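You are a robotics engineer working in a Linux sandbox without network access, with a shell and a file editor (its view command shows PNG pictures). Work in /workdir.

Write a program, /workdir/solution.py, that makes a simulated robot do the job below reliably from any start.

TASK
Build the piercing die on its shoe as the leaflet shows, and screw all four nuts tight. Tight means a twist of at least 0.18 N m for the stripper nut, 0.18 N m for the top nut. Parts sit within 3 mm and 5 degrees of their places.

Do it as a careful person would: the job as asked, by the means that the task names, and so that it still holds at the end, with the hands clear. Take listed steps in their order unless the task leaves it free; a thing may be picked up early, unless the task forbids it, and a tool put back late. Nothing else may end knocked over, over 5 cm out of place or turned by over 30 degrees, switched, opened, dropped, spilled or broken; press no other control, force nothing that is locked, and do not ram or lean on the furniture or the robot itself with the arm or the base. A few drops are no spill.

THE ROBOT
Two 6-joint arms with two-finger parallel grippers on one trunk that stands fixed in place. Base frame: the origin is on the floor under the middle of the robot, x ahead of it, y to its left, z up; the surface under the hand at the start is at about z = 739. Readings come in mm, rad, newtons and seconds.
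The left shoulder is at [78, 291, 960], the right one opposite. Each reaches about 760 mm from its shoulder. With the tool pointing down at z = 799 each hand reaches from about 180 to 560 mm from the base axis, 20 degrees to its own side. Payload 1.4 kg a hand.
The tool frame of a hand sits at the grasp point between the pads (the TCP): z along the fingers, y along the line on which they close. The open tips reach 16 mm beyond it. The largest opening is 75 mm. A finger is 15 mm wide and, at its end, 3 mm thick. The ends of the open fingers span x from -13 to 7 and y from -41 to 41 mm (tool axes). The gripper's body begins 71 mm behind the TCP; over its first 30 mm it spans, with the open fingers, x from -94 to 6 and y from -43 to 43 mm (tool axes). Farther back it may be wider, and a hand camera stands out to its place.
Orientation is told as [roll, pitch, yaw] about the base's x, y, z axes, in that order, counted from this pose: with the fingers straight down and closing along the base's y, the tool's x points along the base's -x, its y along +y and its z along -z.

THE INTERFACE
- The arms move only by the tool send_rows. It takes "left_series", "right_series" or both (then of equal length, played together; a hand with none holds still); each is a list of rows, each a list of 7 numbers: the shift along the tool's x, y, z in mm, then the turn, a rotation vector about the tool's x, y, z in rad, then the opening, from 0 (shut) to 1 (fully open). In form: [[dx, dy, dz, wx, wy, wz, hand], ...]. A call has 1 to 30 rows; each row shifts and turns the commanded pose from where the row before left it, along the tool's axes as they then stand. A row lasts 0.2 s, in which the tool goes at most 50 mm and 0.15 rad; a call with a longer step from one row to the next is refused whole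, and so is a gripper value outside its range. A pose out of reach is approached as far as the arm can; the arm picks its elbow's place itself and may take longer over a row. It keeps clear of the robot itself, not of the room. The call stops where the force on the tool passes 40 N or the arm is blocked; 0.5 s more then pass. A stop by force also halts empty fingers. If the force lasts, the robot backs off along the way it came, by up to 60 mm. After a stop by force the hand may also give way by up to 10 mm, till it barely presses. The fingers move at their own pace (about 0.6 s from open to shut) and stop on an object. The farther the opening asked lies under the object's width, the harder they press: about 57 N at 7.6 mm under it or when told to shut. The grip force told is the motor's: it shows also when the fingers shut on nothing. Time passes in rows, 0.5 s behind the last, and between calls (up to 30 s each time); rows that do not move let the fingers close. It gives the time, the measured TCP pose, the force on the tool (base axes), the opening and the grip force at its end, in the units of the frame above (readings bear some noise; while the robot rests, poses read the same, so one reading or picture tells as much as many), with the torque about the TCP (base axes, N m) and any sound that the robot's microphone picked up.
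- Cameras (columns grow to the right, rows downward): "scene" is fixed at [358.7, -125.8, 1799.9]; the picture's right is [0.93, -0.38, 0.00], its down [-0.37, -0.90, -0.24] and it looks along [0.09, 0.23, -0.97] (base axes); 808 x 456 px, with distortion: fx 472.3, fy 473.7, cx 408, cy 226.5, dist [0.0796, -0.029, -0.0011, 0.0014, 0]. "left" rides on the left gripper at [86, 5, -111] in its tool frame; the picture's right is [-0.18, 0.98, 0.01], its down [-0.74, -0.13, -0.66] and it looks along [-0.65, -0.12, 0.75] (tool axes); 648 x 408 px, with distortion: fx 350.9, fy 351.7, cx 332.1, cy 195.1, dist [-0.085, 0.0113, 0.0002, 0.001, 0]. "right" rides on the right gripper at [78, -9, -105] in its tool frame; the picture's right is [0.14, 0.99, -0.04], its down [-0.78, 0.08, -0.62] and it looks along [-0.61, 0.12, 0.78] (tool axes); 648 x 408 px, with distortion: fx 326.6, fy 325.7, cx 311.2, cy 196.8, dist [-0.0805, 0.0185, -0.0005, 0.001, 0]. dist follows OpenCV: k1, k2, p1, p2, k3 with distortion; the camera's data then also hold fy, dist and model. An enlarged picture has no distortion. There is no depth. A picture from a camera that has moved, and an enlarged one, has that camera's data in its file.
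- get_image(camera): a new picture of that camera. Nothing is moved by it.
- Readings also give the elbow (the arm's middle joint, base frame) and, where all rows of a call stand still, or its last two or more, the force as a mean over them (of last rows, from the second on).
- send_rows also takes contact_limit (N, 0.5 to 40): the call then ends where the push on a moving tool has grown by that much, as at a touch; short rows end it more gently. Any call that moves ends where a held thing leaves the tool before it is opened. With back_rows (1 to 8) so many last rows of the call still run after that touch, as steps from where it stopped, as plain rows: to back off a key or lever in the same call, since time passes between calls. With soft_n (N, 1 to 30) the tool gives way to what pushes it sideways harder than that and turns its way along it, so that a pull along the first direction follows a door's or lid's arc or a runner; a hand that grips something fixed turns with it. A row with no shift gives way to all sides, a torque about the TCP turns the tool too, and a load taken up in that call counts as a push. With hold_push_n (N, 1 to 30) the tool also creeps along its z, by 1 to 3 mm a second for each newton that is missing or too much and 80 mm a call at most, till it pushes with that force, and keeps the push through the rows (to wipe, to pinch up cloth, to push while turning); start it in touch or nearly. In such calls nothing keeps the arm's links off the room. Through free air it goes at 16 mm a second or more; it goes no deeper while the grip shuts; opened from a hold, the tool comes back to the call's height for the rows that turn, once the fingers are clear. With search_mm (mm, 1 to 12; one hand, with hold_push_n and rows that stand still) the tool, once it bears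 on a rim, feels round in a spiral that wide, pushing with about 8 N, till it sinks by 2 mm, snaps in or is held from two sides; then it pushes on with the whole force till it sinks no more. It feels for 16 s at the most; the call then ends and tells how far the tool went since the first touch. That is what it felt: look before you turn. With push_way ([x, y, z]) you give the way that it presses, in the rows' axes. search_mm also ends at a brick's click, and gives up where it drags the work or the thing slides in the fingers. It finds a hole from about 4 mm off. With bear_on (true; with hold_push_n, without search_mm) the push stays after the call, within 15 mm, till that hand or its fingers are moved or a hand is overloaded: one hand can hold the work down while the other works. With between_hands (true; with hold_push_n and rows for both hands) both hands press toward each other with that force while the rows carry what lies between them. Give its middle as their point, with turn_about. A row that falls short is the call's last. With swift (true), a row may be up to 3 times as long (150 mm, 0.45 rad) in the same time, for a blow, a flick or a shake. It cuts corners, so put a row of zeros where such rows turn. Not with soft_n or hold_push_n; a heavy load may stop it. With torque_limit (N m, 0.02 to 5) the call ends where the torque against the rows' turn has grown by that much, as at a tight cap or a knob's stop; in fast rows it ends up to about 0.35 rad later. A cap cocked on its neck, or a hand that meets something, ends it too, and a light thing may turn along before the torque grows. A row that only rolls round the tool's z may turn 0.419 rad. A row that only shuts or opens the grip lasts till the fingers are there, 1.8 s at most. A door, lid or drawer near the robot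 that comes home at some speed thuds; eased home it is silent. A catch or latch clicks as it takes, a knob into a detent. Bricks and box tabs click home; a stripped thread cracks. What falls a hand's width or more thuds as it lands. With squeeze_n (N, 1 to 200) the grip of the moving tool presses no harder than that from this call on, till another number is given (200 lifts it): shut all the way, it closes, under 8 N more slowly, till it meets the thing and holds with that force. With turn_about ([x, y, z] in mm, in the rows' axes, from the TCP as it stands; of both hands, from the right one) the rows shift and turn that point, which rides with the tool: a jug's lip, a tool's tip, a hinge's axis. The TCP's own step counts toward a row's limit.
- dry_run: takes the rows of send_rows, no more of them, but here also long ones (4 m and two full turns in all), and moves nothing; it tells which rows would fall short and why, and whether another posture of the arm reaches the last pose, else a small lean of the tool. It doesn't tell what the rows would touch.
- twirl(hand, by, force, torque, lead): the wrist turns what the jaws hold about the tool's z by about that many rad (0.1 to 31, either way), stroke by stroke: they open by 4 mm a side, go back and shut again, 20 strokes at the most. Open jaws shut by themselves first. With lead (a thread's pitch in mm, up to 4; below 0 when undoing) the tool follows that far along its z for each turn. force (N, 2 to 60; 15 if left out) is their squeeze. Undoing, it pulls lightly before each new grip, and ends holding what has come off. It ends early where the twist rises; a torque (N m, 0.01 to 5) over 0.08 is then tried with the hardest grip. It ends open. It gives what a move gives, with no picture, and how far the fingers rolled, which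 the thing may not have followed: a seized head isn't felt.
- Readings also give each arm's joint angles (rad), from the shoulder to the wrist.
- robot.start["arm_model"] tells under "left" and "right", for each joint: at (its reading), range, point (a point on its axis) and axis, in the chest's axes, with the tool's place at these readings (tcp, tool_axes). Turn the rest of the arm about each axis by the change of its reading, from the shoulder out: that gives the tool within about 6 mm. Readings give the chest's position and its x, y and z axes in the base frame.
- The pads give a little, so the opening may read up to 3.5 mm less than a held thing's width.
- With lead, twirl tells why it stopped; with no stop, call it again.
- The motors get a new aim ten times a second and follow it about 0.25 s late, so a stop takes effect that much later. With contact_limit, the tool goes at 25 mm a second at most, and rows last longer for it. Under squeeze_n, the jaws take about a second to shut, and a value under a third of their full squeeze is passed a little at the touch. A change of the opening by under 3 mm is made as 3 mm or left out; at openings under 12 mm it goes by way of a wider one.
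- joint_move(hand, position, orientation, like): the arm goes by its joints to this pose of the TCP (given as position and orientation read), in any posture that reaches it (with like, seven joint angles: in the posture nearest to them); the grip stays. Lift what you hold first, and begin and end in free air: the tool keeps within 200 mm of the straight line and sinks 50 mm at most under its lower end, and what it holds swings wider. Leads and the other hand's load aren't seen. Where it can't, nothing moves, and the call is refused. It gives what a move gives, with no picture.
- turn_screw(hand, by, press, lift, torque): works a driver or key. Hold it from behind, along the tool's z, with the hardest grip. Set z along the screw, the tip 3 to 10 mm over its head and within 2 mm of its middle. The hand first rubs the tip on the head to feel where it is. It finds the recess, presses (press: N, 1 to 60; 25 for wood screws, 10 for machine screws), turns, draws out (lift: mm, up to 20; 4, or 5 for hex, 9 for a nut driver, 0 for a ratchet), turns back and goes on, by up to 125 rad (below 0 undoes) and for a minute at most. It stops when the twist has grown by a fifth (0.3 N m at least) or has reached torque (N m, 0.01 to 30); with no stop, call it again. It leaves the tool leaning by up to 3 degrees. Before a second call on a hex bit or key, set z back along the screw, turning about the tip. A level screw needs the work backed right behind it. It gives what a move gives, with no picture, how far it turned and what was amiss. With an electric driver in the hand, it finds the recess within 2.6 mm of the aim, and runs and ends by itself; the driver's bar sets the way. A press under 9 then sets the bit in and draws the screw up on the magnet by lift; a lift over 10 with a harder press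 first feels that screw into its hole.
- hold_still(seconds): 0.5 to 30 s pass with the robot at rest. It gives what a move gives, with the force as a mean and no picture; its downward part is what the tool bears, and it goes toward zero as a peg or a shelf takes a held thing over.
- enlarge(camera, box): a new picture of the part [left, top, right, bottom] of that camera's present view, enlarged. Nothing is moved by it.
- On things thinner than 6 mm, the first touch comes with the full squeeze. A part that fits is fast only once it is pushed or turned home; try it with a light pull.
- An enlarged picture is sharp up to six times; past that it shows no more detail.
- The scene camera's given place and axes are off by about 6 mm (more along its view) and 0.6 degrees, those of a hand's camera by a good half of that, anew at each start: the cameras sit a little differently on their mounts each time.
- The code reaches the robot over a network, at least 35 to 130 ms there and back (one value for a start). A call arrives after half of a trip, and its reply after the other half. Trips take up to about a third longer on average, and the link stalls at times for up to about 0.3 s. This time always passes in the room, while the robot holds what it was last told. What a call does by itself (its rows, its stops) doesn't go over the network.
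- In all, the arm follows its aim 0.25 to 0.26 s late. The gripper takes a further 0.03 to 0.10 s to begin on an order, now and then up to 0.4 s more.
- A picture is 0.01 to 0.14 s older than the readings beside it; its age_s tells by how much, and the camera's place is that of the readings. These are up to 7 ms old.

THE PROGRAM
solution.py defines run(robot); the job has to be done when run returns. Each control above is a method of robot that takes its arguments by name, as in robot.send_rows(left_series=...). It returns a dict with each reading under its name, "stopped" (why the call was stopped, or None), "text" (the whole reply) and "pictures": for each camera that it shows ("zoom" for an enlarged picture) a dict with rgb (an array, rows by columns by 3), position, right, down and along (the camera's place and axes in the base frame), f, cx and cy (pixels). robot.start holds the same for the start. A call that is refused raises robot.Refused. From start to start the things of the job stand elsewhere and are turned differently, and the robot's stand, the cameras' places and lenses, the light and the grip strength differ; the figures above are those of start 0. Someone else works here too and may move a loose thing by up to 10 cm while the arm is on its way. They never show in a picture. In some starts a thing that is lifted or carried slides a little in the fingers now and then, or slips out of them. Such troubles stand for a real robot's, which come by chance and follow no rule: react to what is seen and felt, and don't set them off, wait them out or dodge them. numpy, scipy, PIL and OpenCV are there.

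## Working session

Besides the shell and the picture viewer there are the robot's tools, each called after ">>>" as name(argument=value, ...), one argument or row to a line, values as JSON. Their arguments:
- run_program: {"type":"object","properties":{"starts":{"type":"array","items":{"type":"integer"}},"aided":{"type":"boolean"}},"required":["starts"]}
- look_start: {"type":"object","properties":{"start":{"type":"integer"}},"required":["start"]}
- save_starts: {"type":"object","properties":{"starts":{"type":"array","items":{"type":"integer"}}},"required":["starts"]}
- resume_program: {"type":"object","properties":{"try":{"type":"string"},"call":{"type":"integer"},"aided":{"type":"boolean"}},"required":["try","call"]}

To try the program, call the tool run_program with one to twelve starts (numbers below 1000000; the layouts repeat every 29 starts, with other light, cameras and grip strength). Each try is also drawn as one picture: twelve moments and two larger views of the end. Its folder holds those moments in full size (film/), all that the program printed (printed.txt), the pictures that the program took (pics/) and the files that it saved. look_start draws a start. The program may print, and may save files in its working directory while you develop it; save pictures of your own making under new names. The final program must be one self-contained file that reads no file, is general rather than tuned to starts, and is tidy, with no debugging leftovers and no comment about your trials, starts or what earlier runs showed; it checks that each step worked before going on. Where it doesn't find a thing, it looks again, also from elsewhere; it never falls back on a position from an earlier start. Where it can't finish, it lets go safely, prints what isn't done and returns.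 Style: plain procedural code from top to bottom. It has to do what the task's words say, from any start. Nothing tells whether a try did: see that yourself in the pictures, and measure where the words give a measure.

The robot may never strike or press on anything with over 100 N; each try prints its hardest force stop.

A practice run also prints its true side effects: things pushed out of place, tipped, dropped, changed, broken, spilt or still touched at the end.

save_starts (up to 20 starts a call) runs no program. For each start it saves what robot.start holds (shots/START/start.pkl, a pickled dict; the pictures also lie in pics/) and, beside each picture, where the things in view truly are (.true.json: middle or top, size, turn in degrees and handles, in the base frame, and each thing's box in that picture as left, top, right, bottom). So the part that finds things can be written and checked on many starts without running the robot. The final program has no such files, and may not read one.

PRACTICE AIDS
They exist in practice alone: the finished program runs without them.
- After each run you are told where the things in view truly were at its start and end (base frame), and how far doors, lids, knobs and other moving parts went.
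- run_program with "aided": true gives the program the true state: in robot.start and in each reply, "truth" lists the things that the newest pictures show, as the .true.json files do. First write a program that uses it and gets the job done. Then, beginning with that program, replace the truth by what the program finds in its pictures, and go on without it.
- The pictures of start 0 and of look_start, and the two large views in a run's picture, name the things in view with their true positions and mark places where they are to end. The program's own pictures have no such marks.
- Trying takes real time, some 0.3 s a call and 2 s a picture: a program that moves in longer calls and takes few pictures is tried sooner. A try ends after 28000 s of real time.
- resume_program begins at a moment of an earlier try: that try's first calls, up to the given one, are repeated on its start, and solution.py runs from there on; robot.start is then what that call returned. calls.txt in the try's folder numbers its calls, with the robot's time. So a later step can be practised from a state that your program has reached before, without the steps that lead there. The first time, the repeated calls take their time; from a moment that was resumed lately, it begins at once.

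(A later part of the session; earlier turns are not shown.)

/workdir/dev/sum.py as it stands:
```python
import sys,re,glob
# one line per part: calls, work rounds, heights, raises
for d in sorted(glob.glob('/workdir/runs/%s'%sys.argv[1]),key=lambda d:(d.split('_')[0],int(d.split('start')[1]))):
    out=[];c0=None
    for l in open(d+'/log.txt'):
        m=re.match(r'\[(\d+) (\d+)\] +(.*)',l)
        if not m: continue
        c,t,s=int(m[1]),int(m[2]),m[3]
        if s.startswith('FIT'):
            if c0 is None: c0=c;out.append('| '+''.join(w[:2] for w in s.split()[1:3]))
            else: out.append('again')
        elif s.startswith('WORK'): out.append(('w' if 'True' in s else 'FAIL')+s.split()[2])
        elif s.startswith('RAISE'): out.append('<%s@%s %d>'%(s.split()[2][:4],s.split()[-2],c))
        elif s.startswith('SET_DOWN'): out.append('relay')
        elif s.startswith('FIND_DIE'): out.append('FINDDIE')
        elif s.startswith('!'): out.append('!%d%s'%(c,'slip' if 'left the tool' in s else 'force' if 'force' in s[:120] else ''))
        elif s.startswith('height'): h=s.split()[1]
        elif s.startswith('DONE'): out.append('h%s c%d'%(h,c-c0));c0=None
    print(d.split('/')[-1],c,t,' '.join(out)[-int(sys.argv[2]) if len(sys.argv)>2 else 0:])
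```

```bash
cd /workdir; python3 dev/sum.py '041*' 900
```

```text
041_start32 1423 1928 | dibu w33 h-0.09 c62 | dibu w22 h0.1 c56 | stgu w13 h0.17 c33 | stgu w16 h0.09 c38 | stpl w12 h0.28 c31 | stnu w10 h0.04 c117 | stnu w14 h-0.12 c153 | gupi w57 h1.17 c80 | gupi w12 h0.8 c36 | disp w21 h-0.18 c42 | disp w20 h0.66 c39 | pupl relay w15 h-0.68 c63 | hepu FAIL50 w67 h1.85 c157 | hepu w24 h1.37 c51 | bapl w20 h0.71 c42 | tonu w6 !1258slip h0.33 c151 | tonu w11 h0.47 c152
041_start33 1279 1823 | dibu w22 h0.01 c53 | dibu w26 h-0.08 c52 | stgu w13 h-0.26 c34 | stgu w12 h-0.09 c30 | stpl w12 h-0.45 c32 | stnu w7 h0.53 c104 | stnu w9 h0.78 c111 | gupi w10 h1.74 c28 | gupi FAIL80 w21 h1.35 c129 | disp w16 h0.17 c42 | disp w22 h-1.13 c42 | pupl w12 <Unfi@inspect 811> again w12 h0.87 c71 | hepu w16 h1.49 c42 | hepu FAIL87 w26 h1.46 c145 | bapl w11 h0.42 c31 | tonu w11 h0.93 c108 | tonu w9 h1.24 c105
041_start34 1413 2165 | dibu w15 h-0.25 c42 | dibu w14 h0.65 c39 | stgu w15 h0.08 c34 | stgu w12 h0.13 c31 | stpl relay w14 h0.66 c56 | stnu w10 h-0.21 c129 | stnu w6 h0.15 c122 | gupi w14 h0.47 c34 | gupi w34 <Unfi@inspect 661> again <Miss@locate 665> again w10 h2.04 c96 | disp w16 h-1.56 c34 | disp w16 h-1.88 c36 | pupl relay w15 h0.91 c54 | hepu w17 h0.98 c43 | hepu w72 h1.09 c98 | bapl w14 h0.71 c36 | tonu w6 h0.25 c127 | tonu w6 !1241slip <Miss@height_on_axis 1245> again FINDDIE !1314force <Miss@height_on_axis 1316> again FINDDIE FINDDIE <Unfi@reach_die 1396> relay <Unfi@travel 1399> relay <Unfi@travel 1402> relay <Unfi@travel 1405> relay <Unfi@travel 1408> <Unfi@build 1408> relay <Unfi@travel 1411>
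041_start35 1118 1574 | dibu w29 h-0.11 c59 | dibu w11 h-0.26 c36 | stgu w14 h-0.49 c33 | stgu w16 h-0.28 c35 | stpl w15 h0.29 c34 | stnu w9 h-0.06 c113 | stnu w7 h-0.44 c105 | gupi w10 h1.38 c32 | gupi w12 h0.39 c32 | disp w16 h1.78 c34 | disp w18 h2.15 c37 | pupl w12 h0.61 c34 | hepu FAIL33 w16 h1.46 c84 | hepu w29 h1.47 c58 | bapl w15 h0.4 c36 | tonu w12 h0.52 c112 | tonu !998 !999 !1000 !1002 !1003 !1004 !1006 !1007 !1008 !1009 !1010 !1011 !1012 !1013 <Unfi@grip_part 1015> again w6 h0.14 c124
041_start36 724 1131 | dibu w16 h-0.23 c44 | dibu w19 h-0.04 c47 | stgu w12 h0.18 c33 | stgu w12 h-0.0 c32 | stpl w11 h-0.27 c31 | stnu w6 h-0.32 c168 | stnu w9 h0.06 c138 | gupi FAIL6 !689 !693 FAIL9 !698 <Unfi@travel 703> relay <Unfi@travel 706> relay <Unfi@travel 709> relay <Unfi@travel 712> relay <Unfi@travel 715> relay <Unfi@travel 718> <Unfi@build 718> relay <Unfi@travel 721> <Unfi@travel 724>
041_start37 1259 1906 | dibu w13 h-0.13 c41 | dibu w18 h0.13 c43 | stgu w12 h-0.13 c31 | stgu w14 h0.3 c33 | stpl w12 h0.15 c34 | stnu w6 h-0.13 c129 | stnu w45 h0.29 c173 | gupi w17 h2.15 c40 | gupi w11 h0.03 c32 | disp w16 h-1.7 c35 | disp w16 h-1.9 c43 | pupl relay w12 h0.6 c58 | hepu w44 h1.3 c71 | hepu w33 h1.2 c62 | bapl w12 h0.45 c35 | tonu w22 h-0.39 c139 | tonu w6 !1254 h0.44 c141
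041_start39 1045 1495 | dibu w15 h-0.06 c41 | dibu w15 h0.05 c42 | stgu w16 h0.21 c34 | stgu w12 h-0.12 c33 | stpl relay w11 h-0.17 c58 | stnu w11 h-0.27 c175 | stnu w6 h0.02 c102 | gupi w11 h0.25 c33 | gupi w13 h0.3 c32 | disp w18 h0.33 c37 | disp relay w16 h1.64 c57 | pupl relay w13 h1.41 c58 | hepu FAIL21 FAIL79 FAIL47 <Unfi@insert 996> relay again <Miss@locate 1011> again <Unfi@choose_grasp 1044> again <Unfi@choose_grasp 1044> again <Unfi@choose_grasp 1044> again <Unfi@choose_grasp 1044> <Unfi@build 1044>
041_start40 958 1496 | dibu w21 h-0.08 c47 | dibu w12 h-0.28 c40 | stgu w13 h0.24 c31 | stgu w12 h-0.78 c32 | stpl w11 h-0.76 c31 | stnu w6 h-0.47 c119 | stnu w6 h-0.13 c123 | gupi w12 h0.81 c31 | gupi w10 h-0.51 c31 | disp w16 h-3.15 c36 | disp w16 h0.6 c37 | pupl w12 h0.62 c36 | hepu FAIL29 FAIL8 FAIL39 <Unfi@insert 818> relay again w17 h0.92 c157 | hepu <Miss@locate 874> again <Unfi@choose_grasp 957> again <Unfi@choose_grasp 957> again <Unfi@choose_grasp 957> again <Unfi@choose_grasp 957> again <Unfi@choose_grasp 957> <Unfi@build 957>
041_start43 1599 2162 | dibu <Miss@locate 124> again w26 h-0.19 c70 | dibu w13 h-0.26 c42 | stgu w17 h0.13 c35 | stgu relay w16 h-0.11 c56 | stpl w12 h0.93 c35 | stnu w13 h0.73 c183 | stnu w9 !660 h-0.1 c124 | gupi w11 h1.71 c35 | gupi w12 h0.61 c31 | disp w17 h1.16 c36 | disp w19 h-0.91 c40 | pupl relay w13 h0.04 c56 | hepu w18 h1.34 c51 | hepu FAIL37 w16 h1.41 c98 | bapl w12 h0.08 c32 | tonu w9 w66 FAIL83 FAIL10 FAIL25 <Unfi@insert 1281> relay again w16 h0.07 c458 | tonu relay w6
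041_start44 1144 1606 | dibu w12 h0.24 c37 | dibu w15 h0.01 c41 | stgu w12 h0.76 c30 | stgu w15 h-0.19 c34 | stpl w15 h0.35 c36 | stnu w7 h0.29 c116 | stnu w13 h0.15 c130 | gupi w10 h0.68 c31 | gupi w10 h-0.16 c30 | disp w16 h-3.05 c36 | disp w19 h0.77 c39 | pupl relay w12 h0.27 c54 | hepu w17 h1.36 c44 | hepu w66 h1.24 c97 | bapl w13 h0.43 c34 | tonu w6 h0.34 c114 | tonu w6 h-0.93 c121
041_start46 945 1376 | dibu w10 h-0.18 c41 | dibu w16 !250force <Miss@height_on_axis 260> <Miss@height_on_axis 261> again FINDDIE w15 h-0.04 c107 | stgu w12 h0.09 c32 | stgu w12 h-0.32 c33 | stpl w16 h0.2 c36 | stnu w6 w24 h-0.12 c241 | stnu w25 <Miss@height_on_axis 753> again <Miss@height_on_axis 866> again FINDDIE !906force <Miss@height_on_axis 909> again <Unfi@travel 929> relay <Unfi@travel 932> relay <Unfi@travel 935> relay <Unfi@travel 938> relay <Unfi@travel 941> <Unfi@build 941> relay !942force !943force !944force <Unfi@travel 944> !945slip <Miss@play 945>
041_start48 555 846 FINDDIE | dibu w14 h-0.19 c37 | dibu w15 h-0.15 c39 | stgu w15 h-0.24 c34 | stgu <Miss@locate 243> again w16 h0.19 c44 | stpl w13 h0.15 c33 | stnu w9 h-0.3 c183 | stnu w12 <Unfi@miss_of 536> relay <Unfi@travel 539> relay <Unfi@travel 542> relay <Unfi@travel 545> relay <Unfi@travel 548> relay <Unfi@travel 551> <Unfi@build 551> relay <Unfi@travel 554>
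```

```bash
cd /workdir && awk -F'[][ ]' '$2>=500 && $2<=541' runs/041_start48/log.txt | cut -c1-220
```

```text
[500 762]    travel right (467,-248,798 y-20 t20) miss [-0.2  1.5  0.4  0.4  0.3  0.7]
[501 762]    fit [225] stripper nut share 0.92 102 d [ 0.54 -1.67 -6.02  0.    0.    0.  ]
[501 762]    fit [226] stripper nut share 0.92 102 d [ 0.53 -1.67 -6.01  0.    0.    0.  ]
[501 762]    fit [227] stripper nut share 0.93 102 d [ 0.59 -1.69 -6.07  0.    0.    0.  ]
[502 764]    steer 1 [ 0.3 -1.5  0.  -0.2 -0.3 -0.8]
[503 764]    fit [228] stripper nut share 0.88 111 d [ 0.65 -0.29 -0.44  0.    0.    0.  ]
[504 766]    steer 1 [-1.5 -0.7  0.2 -0.2  0.3 -0.3]
[505 766]    fit [229] stripper nut share 0.86 112 d [ 0.31  0.77 -0.25  0.    0.    0.  ]
[513 774]    steer 8 [-1.6 -0.3 -0.1 -0.1  0.4 -0. ]
[514 776]   gripped 21.4 of 22.23 stripper nut(471,-250,-6.8 y0 l0)
[516 778]    fit [230] stripper nut share 0.95 79 d [-0.47  0.32 -0.52  0.12 -0.52 -0.  ]
[518 785]    travel right (261,179,823 y108 t19) miss [ 2.8  1.3 -0.6  0.2 -0.2 -0.4]
[519 785]    fit [231] shoe share 0.67 129 d [-6.34  2.31  0.02 -0.45  0.05 -0.35]
[519 785]    fit [232] shoe share 0.67 129 d [-6.32  2.29  0.03 -0.44  0.06 -0.34]
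[519 785]    fit [233] shoe share 0.67 129 d [-6.33  2.31  0.02 -0.44  0.06 -0.34]
[520 785]    fit [234] stripper nut share 0.75 94 d [-1.   -1.6  -3.46  0.07 -0.25 -0.  ]
[522 788]    fit [235] shoe share 0.67 239 d [ 1.71 -0.47 -0.3   0.26  0.1  -0.04]
[522 788]    cross False  cpu 0.0
[523 788]    fit [236] stripper nut share 0.88 80 d [ 0.67  1.76  0.46  0.15 -0.07  0.  ]
[523 788]   miss [  2.   -1.6 -14.7   0.6   0.2  -0.4] axis [  1.2   0.4 -16.6] push 0.0 ERR [-0.4  2.7 -1.1] tilt 3
[525 790]    fit [237] shoe share 0.68 219 d [ 0.89 -0.33 -0.68  0.31  0.02 -0.02]
[525 790]    cross False  cpu 0.0
[526 790]    fit [238] stripper nut share 0.82 81 d [ 0.13  0.41 -0.39  0.23  0.11 -0.  ]
[526 790]   miss [ 3.3  2.5 -5.9  1.  -0.3 -0.2] axis [ 3.7  1.5 -5.1] push 6.02 ERR [-1.5  2.6 -1.8] tilt 3
[528 793]    fit [239] shoe share 0.67 223 d [ 0.08 -0.4   0.27  0.35  0.03  0.03]
[528 793]    cross False  cpu 0.0
[529 793]    fit [240] stripper nut share 0.75 80 d [-0.23  0.64 -0.13  1.    0.55  0.  ]
[529 793]   miss [ 0.4 -1.2 -5.7  0.2 -0.1 -0.2] axis [-0.  -0.  -6.7] push 3.83 ERR [-0.7  2.2 -1.1] tilt 0
[531 795]    fit [241] shoe share 0.63 224 d [-0.51 -0.06 -0.24  0.27  0.03 -0.07]
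[531 795]    cross False  cpu 0.0
[532 795]    fit [242] stripper nut share 0.71 81 d [-0.02  0.59  0.38 -0.07  0.29  0.  ]
[532 795]   miss [-0.1 -0.6 -6.7  0.2 -0.4 -0.3] axis [-0.3 -0.1 -7.2] push 7.42 ERR [-0.2  1.6 -0.1] tilt 1
[532 795]   WORK True 12
[532 795]   inserted
[535 801]    fit [243] shoe share 0.34 202 d [ 0.91 -0.5   1.67  0.44 -0.13  0.34]
[536 801]    fit [244] shoe share 0.35 204 d [ 0.81 -0.2   1.42  0.4  -0.52  0.14]
[536 801]    fit [245] shoe share 0.35 206 d [-2.37  0.9   3.04  0.15 -1.08 -0.13]
[536 801]    fit [246] shoe share 0.33 205 d [ 5.94 -1.55 -2.52 -0.19 -0.66  0.08]
[536 801] RAISE miss_of Unfinished the shoe is out of sight at miss_of 260
[536 801] SET_DOWN [380.    20.   739.12]
[539 809] RAISE travel Unfinished the right arm is held up on its way at travel 161
[539 809] SET_DOWN [380.     0.   739.12]
```

```bash
cd /workdir && cat src/30_arm.py
```

```text
# -------------------------------------------------------------------- arms
# Joints: swing, shoulder, elbow (0 when straight), wrist pitch, wrist sway, wrist roll.
# The readings come from the motors; arm.offset is what the true joints have more than they.

SHOULDERS = {'left': np.array([60., 300., 960.]), 'right': np.array([60., -300., 960.])}
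SHOULDER_OFFSET, UPPER_ARM, FOREARM, WRIST_LINK, ELBOW_BEND = 20., 264., 252.3, 73.8, .2399
WRIST_IN_TOOL = np.array([-44., 0., -166.4])
LOWEST = np.array([-2.5, -1.5, .25, -1.52, -1.5, -2.04])
HIGHEST = np.array([2.5, 2.0, 2.75, 1.52, 1.5, 2.04])
JOINT_LAG = np.array([.0012, .0035, .001, .007, .008, .0095])
FULL_OPENING = 75.
TIP = np.array([1., 0., 16.])


def joints_of(hand, poses):
    """Inverse kinematics, also of stacked poses; out of reach the elbow comes out as 0."""
    x, y, z, place = (poses[..., :3, i] for i in range(4))
    wrist = place + WRIST_IN_TOOL[0] * x + WRIST_IN_TOOL[2] * z - SHOULDERS[hand]
    swing = np.arctan2(wrist[..., 1], wrist[..., 0])
    cos, sin = np.cos(swing), np.sin(swing)
    x_side, y_side, z_side = (axis[..., 1] * cos - axis[..., 0] * sin for axis in (x, y, z))
    pitch = np.arctan2(z[..., 0] * cos + z[..., 1] * sin, z[..., 2]) % (2 * np.pi)
    out = np.hypot(wrist[..., 0], wrist[..., 1]) - SHOULDER_OFFSET - WRIST_LINK * np.sin(pitch)
    high = wrist[..., 2] - WRIST_LINK * np.cos(pitch)
    elbow = np.arccos(np.clip((out ** 2 + high ** 2 - UPPER_ARM ** 2 - FOREARM ** 2) / (2 * UPPER_ARM * FOREARM), -1, 1))
    shoulder = np.arctan2(out, high) - np.arctan2(FOREARM * np.sin(elbow), UPPER_ARM + FOREARM * np.cos(elbow))
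    return np.stack([swing, shoulder, elbow, pitch - shoulder - elbow - ELBOW_BEND,
                     np.arcsin(np.clip(z_side, -1, 1)), np.arctan2(-x_side, y_side)], -1)


def kinematics(hand, joints):
    """The tool's pose at these joint angles, and its Jacobian."""
    swing, shoulder, elbow, bend, sway, roll = joints
    ahead, side = np.array([np.cos(swing), np.sin(swing), 0]), np.array([-np.sin(swing), np.cos(swing), 0])
    points = [SHOULDERS[hand], SHOULDERS[hand] + SHOULDER_OFFSET * ahead]
    for link, angle in ((UPPER_ARM, shoulder), (FOREARM, shoulder + elbow), (WRIST_LINK, shoulder + elbow + ELBOW_BEND + bend)):
        along = np.sin(angle) * ahead + np.cos(angle) * UP
        points.append(points[-1] + link * along)
    across = np.cos(angle) * ahead - np.sin(angle) * UP
    z = np.cos(sway) * along + np.sin(sway) * side
    level = np.cos(sway) * side - np.sin(sway) * along
    axes = np.array([np.cos(roll) * across - np.sin(roll) * level, np.cos(roll) * level + np.sin(roll) * across, z]).T
    pose = frame(points[-1] - axes @ WRIST_IN_TOOL, axes)
    hinges = np.array([UP, side, side, side, -across, -z])
    return pose, np.hstack([np.cross(hinges, pose[:3, 3] - np.array(points + points[-1:])), hinges]).T


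def joint_range(arm):
    """The true joint angles within which both they and the readings keep to the limits."""
    return LOWEST + np.maximum(arm.offset, 0), HIGHEST + np.minimum(arm.offset, 0)


def joint_margin(arm, poses):
    """How far the joint nearest to its limit is from it; for the elbow, 150 mm of reach count as 1."""
    joints, (low, high) = joints_of(arm.hand, poses), joint_range(arm)
    return np.minimum(np.minimum(joints - low, high - joints).min(-1), .43 * (joints[..., 2] ** 2 - low[2] ** 2))


def motor_pose(arm, pose):
    return kinematics(arm.hand, joints_of(arm.hand, pose) - arm.offset)[0]


def true_pose(arm, reading):
    return kinematics(arm.hand, joints_of(arm.hand, reading) + arm.offset)[0]


def take_readings(reply):
    for hand, arm in arms.items():
        roll, pitch, yaw = reply[hand + '_orientation']
        axes = rotation([0, 0, yaw]) @ rotation([0, pitch, 0]) @ rotation([roll, 0, 0]) @ np.diag([-1., 1., -1.])
        arm.reading = frame(reply[hand + '_position'], axes)
        arm.pose = true_pose(arm, arm.reading)
        arm.opening = reply[hand + '_opening']
        arm.force = np.array(reply.get(hand + '_mean force', reply[hand + '_contact_force']))
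        arm.torque = np.array(reply[hand + '_ft_torque'])
        if arm.held:
            arm.held.pose = arm.pose @ arm.hold


def row_to(arm, command):
    """The row that takes the robot's commanded pose to this one, in the tenths of a mm that it counts in."""
    step = inverse(arm.command) @ command
    row = np.r_[step[:3, 3].round(1), rotation_vector(step).round(5), arm.grip / FULL_OPENING]
    arm.command = arm.command @ frame(row[:3], rotation(row[3:6]))
    return row.tolist()


def play(arm, poses, rest=1, **limits):
    """Sends a row for each of these true poses, leading each joint by its friction, and then rows of rest."""
    joints = joints_of(arm.hand, arm.reading)
    rows = []
    for pose in poses:
        wanted = joints_of(arm.hand, pose) - arm.offset
        wanted += JOINT_LAG * np.clip((wanted - joints) / .001, -1, 1)
        joints = np.clip(joints, wanted - JOINT_LAG, wanted + JOINT_LAG)
        start = arm.command
        move = difference(start, kinematics(arm.hand, wanted)[0])
        count = 1 + int(max(length(move[:3]) / 49, length(move[3:]) / .149) / (3 if limits.get('swift') else 1))
        rows += [row_to(arm, stepped(start, move * (i + 1) / count)) for i in range(count)]
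        arm.aim = pose
    rows += [row_to(arm, arm.command)] * rest
    for first in range(0, len(rows), 30):
        reply = world.robot.send_rows(**{arm.hand + '_series': rows[first:first + 30]}, **limits)
        take_readings(reply)
        if reply['stopped'] or any('out of reach' in key for key in reply):
            arm.command, arm.aim = arm.reading, arm.pose
            break
    if arm.held and (arm.opening < .5 * arm.width or 'left the tool' in str(reply['stopped'])):
        thing, arm.held = arm.held, None
        raise Missing(thing)
    return reply


def gentle(count):
    """Shares of a way, row by row, with a gentle start and end."""
    speeds = np.minimum(1, .4 * np.minimum(np.arange(count) + 1, count - np.arange(count)))
    return np.cumsum(speeds) / speeds.sum()


def paced(path, step, turn):
    """Poses along a path of poses, at most a step and a turn apart."""
    moves = np.array([difference(a, b) for a, b in zip(path, path[1:])])
    marks = np.r_[0, np.cumsum(np.maximum(length(moves[:, :3]) / step, length(moves[:, 3:]) / turn) + 1e-9)]
    places = np.interp(gentle(int(np.ceil(marks[-1] + min(marks[-1], 1.5)))) * marks[-1], marks, np.arange(len(path)))
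    legs = np.minimum(places.astype(int), len(moves) - 1)
    return [stepped(path[leg], moves[leg] * (place - leg)) for leg, place in zip(legs, places)]


def glide(arm, goal, step=15., rest=1, **limits):
    """Moves the aim in a straight line."""
    return play(arm, paced([arm.aim, goal], step, .13), rest, **limits)


def set_grip(arm, opening, rest=3, **limits):
    arm.grip = float(np.clip(opening, 0, FULL_OPENING))
    play(arm, [], rest, **limits)


def within_reach(arm, pose):
    """The pose, pitched forward and drawn in as far as the joints ask for."""
    ahead = unit((pose[:3, 3] - SHOULDERS[arm.hand]) * [1, 1, 0])
    low, high = joint_range(arm)
    for _ in range(60):
        joints = joints_of(arm.hand, pose)
        if joints[2] > low[2] and joints[3] < high[3]:
            break
        pose = shifted(turned(pose, .015 * np.cross(ahead, UP)), -.5 * ahead)
    return kinematics(arm.hand, np.clip(joints, low, high))[0]


def travel(arm, goal):
    """Moves to a goal over everything that stands on the bench: up, across and down."""
    goal, arm.watching = within_reach(arm, goal), False
    for _ in range(3):
        play(arm, paced(free_path(arm, goal), 20 if arm.held else 40, .13))
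        if length(difference(arm.pose, goal)[:3]) < 14:
            arm.command = stepped(arm.command, difference(arm.aim, arm.pose) * .3)
            return
        arm.aim = arm.pose
    raise Unfinished('the %s arm is held up on its way' % arm.hand)


def joint_line(arm, ends, step):
    """The poses that the tool passes when all joints turn evenly from one end to the other."""
    first, last = joints_of(arm.hand, np.array(ends))
    return np.array([kinematics(arm.hand, joints)[0] for joints in np.linspace(first, last, 3 + int(abs(last - first).max() / step))])


def free_path(arm, goal):
    """Poses on the way to a goal. A part is carried only as high as the things under it ask for, so that it cannot fall far."""
    ends, balls, things = np.array([within_reach(arm, arm.aim), goal]), body_points(arm), obstacles(arm.held)
    line = joint_line(arm, ends, .04)
    raised = lambda index, height: within_reach(arm, shifted(line[index], (height - line[index, 2, 3]) * UP))
    away = length(line[:, None, :3, 3] - ends[:, :3, 3]) + 60 * length(line[:, None, :3, 1] - ends[:, :3, 1])
    margins = np.minimum((np.maximum(clearance(ends, balls, things) - 1, 6) + .5 * away).min(1), 20 if arm.held else 28)
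    heights, low = np.maximum(line[:, 2, 3], ends[:, 2, 3].min()), np.arange(len(line))
    while len(low) and heights.max() < world.table + 330:
        lack = margins[low] - clearance(np.array([raised(index, heights[index]) for index in low]), balls, things)
        low = low[lack > 0]
        heights[low] += np.maximum(lack[lack > 0], 6)
    marks = np.r_[0, np.cumsum(length(np.diff(line[:, :2, 3], axis=0)))]
    heights = (heights - bool(arm.held) * np.maximum(abs(marks[:, None] - marks) - 15, 0)).max(1)
    up, down = ([raised(index, height) for height in np.arange(line[index, 2, 3], heights[index], 20)] for index in (0, -1))
    return [arm.aim] + up + [raised(*entry) for entry in enumerate(heights)] + down[::-1]


# -------------------------------------------------------------- collisions

# Sections of a finger: z, x of its front edge, thickness; its back is flat.
FINGER = np.array([[16, -4, 3.4], [6, -13, 5.2], [-11, -26, 8.2], [-54, -52, 25.5], [-71, -60, 25.5]])
FINGER_BACK = 6.5
TRUNK = np.array([slab(380, 940, 0, 0, 832)] + [rod(x, y, 156, 0, 1000) for x, y, _ in SHOULDERS.values()])


def hand_points(arm, opening, grain=3.):
    """Balls (x, y, z, radius) that cover the hand, in the tool's frame."""
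    balls = []
    for z in np.r_[np.arange(16, -20, -.8 * grain), np.arange(-20, -70, -2 * grain)]:
        front, thick = (np.interp(-z, -FINGER[:, 0], FINGER[:, i]) for i in (1, 2))
        corners = np.array([(front, 0), (front, thick), (FINGER_BACK, thick), (FINGER_BACK, 0)])
        rim = [point for a, b in zip(corners, corners[1:])
               for point in np.linspace(a, b, 1 + int(length(b - a) / grain / (1.4 if z > -20 else 3)), endpoint=False)]
        balls += [(x, side * (opening / 2 + y), z, 0) for x, y in rim + [corners[-1]] for side in (1, -1)]
    balls += [(x, y, -76, 13) for x in (-80, -55, -30, -5) for y in (-36, -18, 0, 18, 36)]
    balls += [(-44, y, -112, 12) for y in (-90, -70, 70, 90)]
    eye = arm.mount[:3, 3] - 10 * arm.mount[:3, 2]
    balls += [(*eye, 30), (45, 0, -125, 24), (-44, 0, -120, 52), (*WRIST_IN_TOOL, 50)]
    return np.array(balls, float)


def body_points(arm):
    """Balls that cover the hand and what it holds."""
    balls = hand_points(arm, max(arm.opening, arm.grip), 8)
    if arm.held:
        long, wide, _, _, top = solids_of(arm.held)[0, 2:7]
        faces = [(x, y, z) for x in np.linspace(-long, long, 7) for y in (-wide, 0, wide) for z in (0, top / 2, top)]
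        balls = np.vstack([balls, np.c_[carry(arm.hold, faces), np.zeros(len(faces))]])
    return balls


def cover_of(thing):
    """A level pose and solids in its frame that cover a thing."""
    if lean_of(thing.pose) < .2:
        return level(thing.pose), solids_of(thing)
    pose = upright(middle_of(thing), yaw_of(thing.pose))
    long, wide, top = carry(inverse(pose), box_corners(thing)).max(0)
    return pose, np.array([slab(2 * long, 2 * wide, 0, 0, top)])


def beside(points, solid):
    """How far points lie outside a solid's outline."""
    x, y, long, wide, radius = solid[:5]
    past = abs(points[..., :2] - [x, y]) - [long - radius, wide - radius]
    return length(np.maximum(past, 0)) + np.minimum(past.max(-1), 0) - radius


def clearance(poses, balls, things, bench=True):
    """Least distance of the balls, at each of the tool's poses, from the trunk, the things and all that is under them."""
    points = (balls[:, :3] @ poses[:, :3, :3].transpose(0, 2, 1) + poses[:, None, :3, 3]).astype(np.float32)
    radii = np.broadcast_to(balls[:, 3], points.shape[:2])
    room = points[..., 2] - world.table - radii if bench else np.full(radii.shape, 30.)
    for pose, solids in [(frame(), TRUNK)] + [cover_of(thing) for thing in things]:
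        near = points[..., 2] - radii < pose[2, 3] + solids[:, 6].max() + 30
        extent = abs(pose[:2, :2]) @ (abs(solids[:, :2]) + solids[:, 2:4]).max(0)
        for axis in (0, 1):
            near &= abs(points[..., axis] - pose[axis, 3]) - radii < extent[axis] + 30
        if near.any():
            local = carry(inverse(pose), points[near])
            gap = room[near]
            for solid in solids:
                flat, high = beside(local, solid), local[:, 2] - solid[6]
                outside = np.hypot(np.maximum(flat, 0), np.maximum(high, 0))
                gap = np.minimum(gap, outside + np.minimum(np.maximum(flat, high), 0) - radii[near])
            room[near] = gap
    return room.min(1)


def arm_gap(poses):
    """How far apart the two arms are as seen from above, with their tools at these poses (by hand)."""
    discs = []
    for hand, pose in poses.items():
        balls = hand_points(arms[hand], FULL_OPENING, 30)
        forearm = np.linspace(carry(pose, WRIST_IN_TOOL), SHOULDERS[hand], 8)
        discs.append(np.vstack([np.c_[carry(pose, balls[:, :3])[:, :2], balls[:, 3]], np.c_[forearm[:, :2], np.full(8, 55)]]))
    return (length(discs[0][:, None, :2] - discs[1][:, :2]) - discs[0][:, None, 2] - discs[1][:, 2]).min()
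```

```bash
cd /workdir && python3 dev/sh.py 3 041_start48 239 241 242 243 244 246
```

```text
(no output)
```

View /workdir/tmp/a.png

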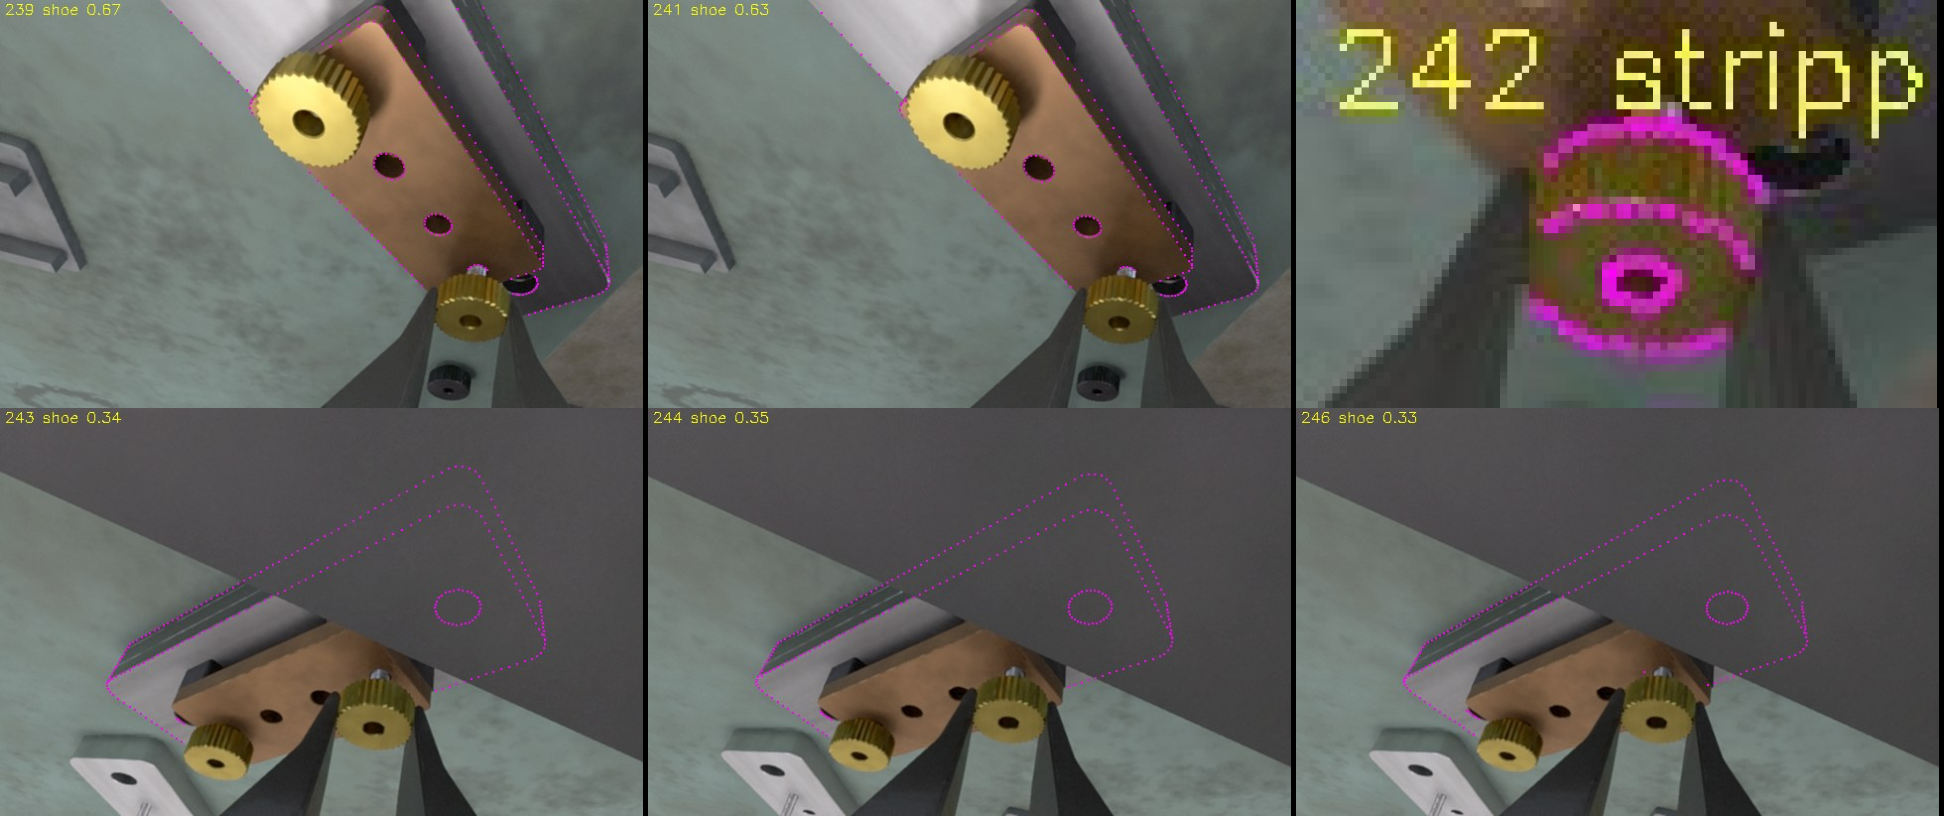

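```bash
cd /workdir && awk -F'[][ ]' '$2>=690 && $2<=770' runs/041_start46/log.txt | grep -v "cross False" | cut -c1-170 | tail -90
```

```text
[691 1018]    fit [271] shoe share 0.71 146 d [-0.23 -0.53  0.01  0.4   0.02 -0.11]
[692 1018]    fit [272] stripper nut share 0.66 80 d [ 0.39  0.22 -0.48 -0.45  0.27  0.  ]
[692 1018]   miss [-0.3 -1.4 -7.  -1.3  0.7  0.2] axis [ 0.4 -0.3 -8. ] push 8.07 
[694 1021]    fit [273] shoe share 0.73 145 d [-0.05 -0.21  0.48  0.3  -0.14  0.02]
[695 1021]    fit [274] stripper nut share 0.68 80 d [ 0.34  0.46 -0.16 -0.15 -0.11 -0.  ]
[695 1021]   miss [-0.6 -1.2 -6.9 -0.8 -0.   0.2] axis [ 0.1 -0.1 -7.9] push 4.52 
[697 1023]    fit [275] shoe share 0.73 145 d [ 0.19 -0.38 -0.1   0.35 -0.11 -0.26]
[698 1023]    fit [276] stripper nut share 0.67 80 d [ 0.48  0.47 -0.32 -0.01 -0.07 -0.  ]
[698 1023]   miss [-0.2 -1.  -7.  -0.7  0.5  0. ] axis [ 0.3 -0.2 -7.7] push 3.22 
[698 1023]   WORK True 25
[698 1023]   inserted
[701 1028]    fit [277] shoe share 0.51 198 d [ 0.03  0.52  2.27  0.09 -0.6   0.03]
[702 1028]    fit [278] stripper nut share 0.78 81 d [ 0.62  0.08  0.42 -0.12  1.44 -0.  ]
[702 1028]   miss [-0.8 -0.4 -6.7 -0.4 -0.8 45.6] axis [ 0.  -0.2 -7.3] push 0.01 
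[703 1030]   nut started
[707 1038]    travel right (545,-26,814 y90 t30) miss [-0.2 -1.8 -0.6 -0.8 -0.2 -0.5]
[708 1038]    fit [279] shoe share 0.47 204 d [-0.73  0.21 -1.16  0.3   0.09 -0.17]
[708 1038]    fit [280] shoe share 0.47 204 d [-0.74  0.21 -1.15  0.31  0.1  -0.16]
[708 1038]    fit [281] shoe share 0.48 204 d [-0.73  0.22 -1.16  0.31  0.11 -0.17]
[710 1040]    steer 2 [0.8 1.2 1.  0.6 0.1 0.1]
[711 1040]    fit [282] shoe share 0.52 206 d [ 0.06 -0.83 -0.2   0.1  -0.06 -0.25]
[712 1040]    height 6.97 283 
[715 1044]    steer 3 [-0.2 -1.1  0.6 -0.1  0.2 -0. ]
[718 1050]   stroke 2.09 30 twist 0.070 F [1.54 1.11 0.12]
[720 1053]    fit [284] shoe share 0.61 138 d [-0.86 -0.19 -0.44  0.14  0.09  0.31]
[721 1053]    height 7.17 285 
[724 1056]    steer 3 [-0.3 -0.8 -1.2 -0.4  0.3  0.1]
[727 1062]   stroke 2.09 30 twist 0.070 F [-4.89 -3.35 -0.56]
[729 1065]    fit [286] shoe share 0.61 140 d [-1.61 -0.03 -0.48  0.25  0.22 -0.96]
[730 1065]    height 6.96 287 
[732 1068]    steer 2 [ 0.9 -1.  -1.  -0.  -0.2 -0.1]
[735 1073]   stroke 2.09 30 twist 0.050 F [-4.67 -3.39 -0.03]
[737 1076]    fit [288] shoe share 0.58 139 d [ 0.35  0.92 -0.45  0.3   0.31  0.02]
[738 1076]    height 6.29 289 
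[739 1078]    steer 1 [ 0.2  0.1 -0.6 -0.2 -0.1  0.4]
[742 1083]   stroke 2.09 30 twist 0.040 F [-0.5  -0.43  0.59]
[744 1086]    fit [290] shoe share 0.61 139 d [ 0.35 -0.52  1.15  0.28  0.19 -0.1 ]
[745 1086]    height 5.7 291 
[747 1089]    steer 2 [ 0.1 -0.4 -0.9 -0.2 -0.  -0. ]
[750 1095]   stroke 2.09 30 twist 0.020 F [ 1.16  0.87 -0.42]
[752 1098]    fit [292] shoe share 0.22 212 d [-0.86 -3.13 -0.64  0.02  0.23 -0.73]
[753 1098] RAISE height_on_axis Missing stripper nut at height_on_axis 392
[755 1100] TRUTH stripper nut [([550.0, 40.0, 782.0], 0)]
[755 1100] SEEK stripper nut stripper nut(542,-22,39.8 y-10 l0)
[756 1104]    travel right (481,-49,886 y10 t15) miss [ 1.   1.6 -1.3  0.2 -0.   0.3]
[757 1104] cand stripper nut (545,-18,39.8 y0 l0) w11 s0.999 (555,50,39.8 y0 l1) w5 s1.001
[757 1104] lying ['stripper nut(545,-18,39.8 y0 l0)'] 293
[758 1111]    travel right (540,-32,835 y50 t30) miss [ 0.8  1.4 -1.3  0.  -0.  -0.4]
[759 1111] cand stripper nut (543,-18,39.8 y0 l2) w11 s0.999 (534,-31,53.9 y0 l1) w10 s0.993
[759 1111] lying ['stripper nut(543,-18,39.8 y0 l2)'] 294
[759 1111] SEEK found stripper nut(543,-18,39.8 y0 l0)
[759 1111] FIT stripper nut -36
[760 1115]    travel right (542,-26,813 y90 t30) miss [-2.7 -1.  -5.5 -0.4  0.7 -0.5]
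[761 1115]    fit [295] shoe share 0.64 122 d [-3.41 -0.11  0.48  0.32 -0.06 -1.98]
[761 1115]    fit [296] shoe share 0.43 121 d [-2.93 -1.88  1.97 -0.05  0.41 -1.58]
[761 1115]    fit [297] shoe share 0.22 123 d [-1.86  3.53 -2.26  0.71 -0.63 -1.33]
[764 1118]    steer 3 [-2.4 -0.7 -2.2 -0.1  0.5 -0.1]
[765 1118]    fit [298] shoe share 0.64 129 d [-1.15  1.67 -1.12  0.22  0.24  0.05]
[766 1118]    height 6.01 299 
[769 1122]    steer 3 [-1.8  0.8 -1.8  0.1  0.1  0.1]
```

```bash
cd /workdir && awk -F'[][ ]' '$2>=835 && $2<=930' runs/041_start46/log.txt | grep -v "cross False" | cut -c1-170 | tail -75; python3 dev/sh.py 3 041_start46 288 290 292 c753 c865 c866
```

```text
[852 1242]    fit [320] shoe share 0.6 141 d [-0.72 -0.61  0.31  0.36  0.38 -0.18]
[853 1242]    height 2.09 321 
[853 1242]    steer 0 [ 1.4  1.6 -0.2 -0.2  0.1 -0.4]
[856 1248]   stroke 2.09 30 twist 0.110 F [-4.47 -3.09 -0.01]
[858 1251]    fit [322] shoe share 0.63 141 d [ 0.09 -0.28  0.18  0.32  0.37  0.02]
[859 1251]    height 2.07 323 
[860 1252]    steer 1 [-0.6 -0.6 -1.6 -0.2  0.2  0.2]
[863 1258]   stroke 2.09 30 twist 0.080 F [0.65 0.98 0.  ]
[865 1261]    fit [324] shoe share 0.29 144 d [-4.88 -2.17 -2.24  0.03  0.32 -0.13]
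[866 1261] RAISE height_on_axis Missing stripper nut at height_on_axis 392
[868 1263] TRUTH stripper nut [([547.0, 38.0, 782.0], 0)]
[868 1263] SEEK stripper nut stripper nut(534,-22,38.6 y77 l0)
[869 1267]    travel right (479,-59,886 y20 t15) miss [ 0.  -0.4  0.8  0.2 -0.2  0.6]
[870 1267] cand stripper nut (535,-20,38.6 y0 l1) w7 s0.980 (552,48,38.6 y-0 l1) w5 s1.001
[870 1267] lying ['stripper nut(535,-20,38.6 y0 l1)'] 325
[871 1273]    travel right (535,-28,834 y60 t25) miss [-0.7 -1.1  1.4  0.  -0.1 -0.5]
[872 1273] cand stripper nut (534,-21,38.6 y-0 l1) w16 s0.998 (529,-34,52.7 y-0 l1) w13 s0.991
[872 1273] lying ['stripper nut(534,-21,38.6 y-0 l1)'] 326
[872 1273] SEEK found stripper nut(534,-21,38.6 y-0 l0)
[872 1273] FIT stripper nut -36
[873 1277]    travel right (534,-26,812 y90 t25) miss [ 2.5  1.1 -0.5 -0.1 -0.3 -0.2]
[874 1277]    fit [327] shoe share 0.25 120 d [-3.18 -0.79  0.59 -0.1  -0.35 -0.52]
[874 1277]    fit [328] shoe share 0.29 247 d [-3.71 -3.61  2.76 -0.37  0.3  -0.65]
[874 1277]    fit [329] shoe share 0.21 124 d [-2.27  4.74 -3.04  0.33 -0.39 -0.58]
[874 1277] FIND_DIE shoe
[875 1281]    travel right (465,-36,921 y20 t15) miss [-0.   0.3  0.9  0.   0.   0.6]
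[876 1281] match_die True shoe(544,15,-2.7 y75 l0) 330 cpu 0.54
[877 1286]    travel right (535,-24,812 y90 t25) miss [-0.4  0.9  4.6  0.3 -0.4 -0.3]
[878 1286]    fit [331] shoe share 0.57 235 d [-6.62 -0.55  1.17  0.24  0.04  0.23]
[878 1286]    fit [332] shoe share 0.57 235 d [-6.63 -0.55  1.18  0.24  0.06  0.23]
[878 1286]    fit [333] shoe share 0.53 235 d [-6.6   0.52  0.52  0.53  0.3   0.18]
[880 1288]    steer 2 [-0.5 -0.5 -1.3 -0.2  0.3  0.2]
[881 1288]    fit [334] shoe share 0.71 132 d [ 0.95  0.38  0.95  0.45 -0.01 -0.07]
[882 1288]    height 1.83 335 
[885 1292]    steer 3 [-3.1 -1.4  3.6 -0.1  0.6 -0.2]
[887 1294]   stroke 2.09 30 twist 0.020 F [ 1.02 -3.04 17.71]
[889 1295]    fit [336] shoe share 0.7 145 d [-1.74 -0.01 -3.39  0.18  0.28  0.26]
[890 1295]    height 1.4 337 
[892 1298]    steer 2 [ 6.2  1.3  4.2  0.6 -1.5  0.1]
[894 1301]   stroke 2.09 30 twist 0.040 F [ 0.26 -6.22 26.59]
[896 1302]    fit [338] shoe share 0.69 145 d [-4.79 -1.18 -4.97 -0.21  0.98  0.21]
[897 1302]    height 1.43 339 
[898 1304]    steer 1 [10.9  4.4  5.6  1.  -2.7  0.4]
[900 1307]   stroke 2.09 30 twist 0.020 F [ 1.89 -4.9  26.41]
[902 1309]    fit [340] shoe share 0.62 142 d [-3.74 -1.85 -5.64 -0.21  1.52 -0.06]
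[903 1309]    height 0.96 341 
[904 1310]    steer 1 [14.2  7.1  8.1  1.7 -3.6  0.1]
[906 1313]   ! send_rows stopped in row 1 (right hand): the force on the tool passed its limit at 53 N (the readings are from after the stop); the commanded pose is now t
[906 1313]   stroke 2.09 30 twist 0.010 F [-0.4  -7.91 37.9 ]
[908 1316]    fit [342] shoe share 0.14 184 d [-1.31  8.29  4.98  1.53 -0.36  1.15]
[909 1316] RAISE height_on_axis Missing stripper nut at height_on_axis 392
[911 1318] TRUTH stripper nut [([545.0, 40.0, 782.0], 0)]
[911 1318] SEEK stripper nut stripper nut(519,-24,26.7 y75 l0)
[912 1320]    travel right (455,-39,886 y-0 t15) miss [-6.3 -1.2 -9.9 -1.3  2.4  0.4]
[913 1320] cand stripper nut (561,58,26.7 y0 l1) w8 s1.028 (541,-14,26.7 y-0 l1) w4 s1.019 (527,-18,40.8 y0 l1) w2 s0.962 (545,51,40.8 y0 l1) w2 s0.967
[913 1320] lying ['stripper nut(541,-14,26.7 y-0 l1)'] 343
[914 1328]    travel right (538,-22,822 y40 t25) miss [-5.4 -1.9 -7.  -0.9  1.8 -0.3]
[915 1328] cand stripper nut (528,-21,40.8 y0 l1) w13 s0.998 (538,-10,26.7 y0 l2) w12 s1.007
[915 1328] lying ['stripper nut(538,-10,26.7 y0 l2)'] 344
[915 1328] SEEK found stripper nut(538,-10,26.7 y0 l0)
[915 1328] FIT stripper nut -36
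[915 1328] GRIP stripper nut(538,-10,26.7 y0 l0) right cost 6.1 take (535,-12,769 y30 t25) give (517,-26,769 y55 t25)
[916 1331]    travel right (535,-12,807 y30 t25) miss [-2.8 -0.5 -4.6 -0.5  1.   0.9]
[917 1331]    fit [345] stripper nut share 0.75 110 d [-8.88 -7.57 10.85  0.    0.    0.  ]
[917 1331]    fit [346] stripper nut share 0.75 110 d [-8.92 -7.6  10.89  0.   -0.   -0.  ]
[917 1331]    fit [347] stripper nut share 0.75 110 d [-8.88 -7.57 10.86  0.   -0.   -0.  ]
[920 1334]    steer 3 [-0.6 -1.2 -0.6  0.1  0.  -0. ]
[921 1334]    fit [348] stripper nut share 0.76 115 d [ 2.81 -0.16 -0.77  0.    0.    0.  ]
[922 1336]    steer 1 [-0.8  0.7  0.6 -0.2  0.3  0. ]
[923 1336]    fit [349] stripper nut share 0.72 115 d [-0.28  0.47 -0.36  0.    0.    0.  ]
[923 1336]    steer 0 [-0.5  0.2  0.9 -0.2  0.3  0. ]
[924 1338]   gripped 22.8 of 23.76 stripper nut(532,-17,36.5 y0 l0)
[926 1339]    fit [350] stripper nut share 0.77 84 d [-0.28 -0.04 -0.23  0.79 -0.77 -0.01]
[929 1344] RAISE travel Unfinished the right arm is held up on its way at travel 161
[929 1344] SET_DOWN [380.     0.   721.41]
```

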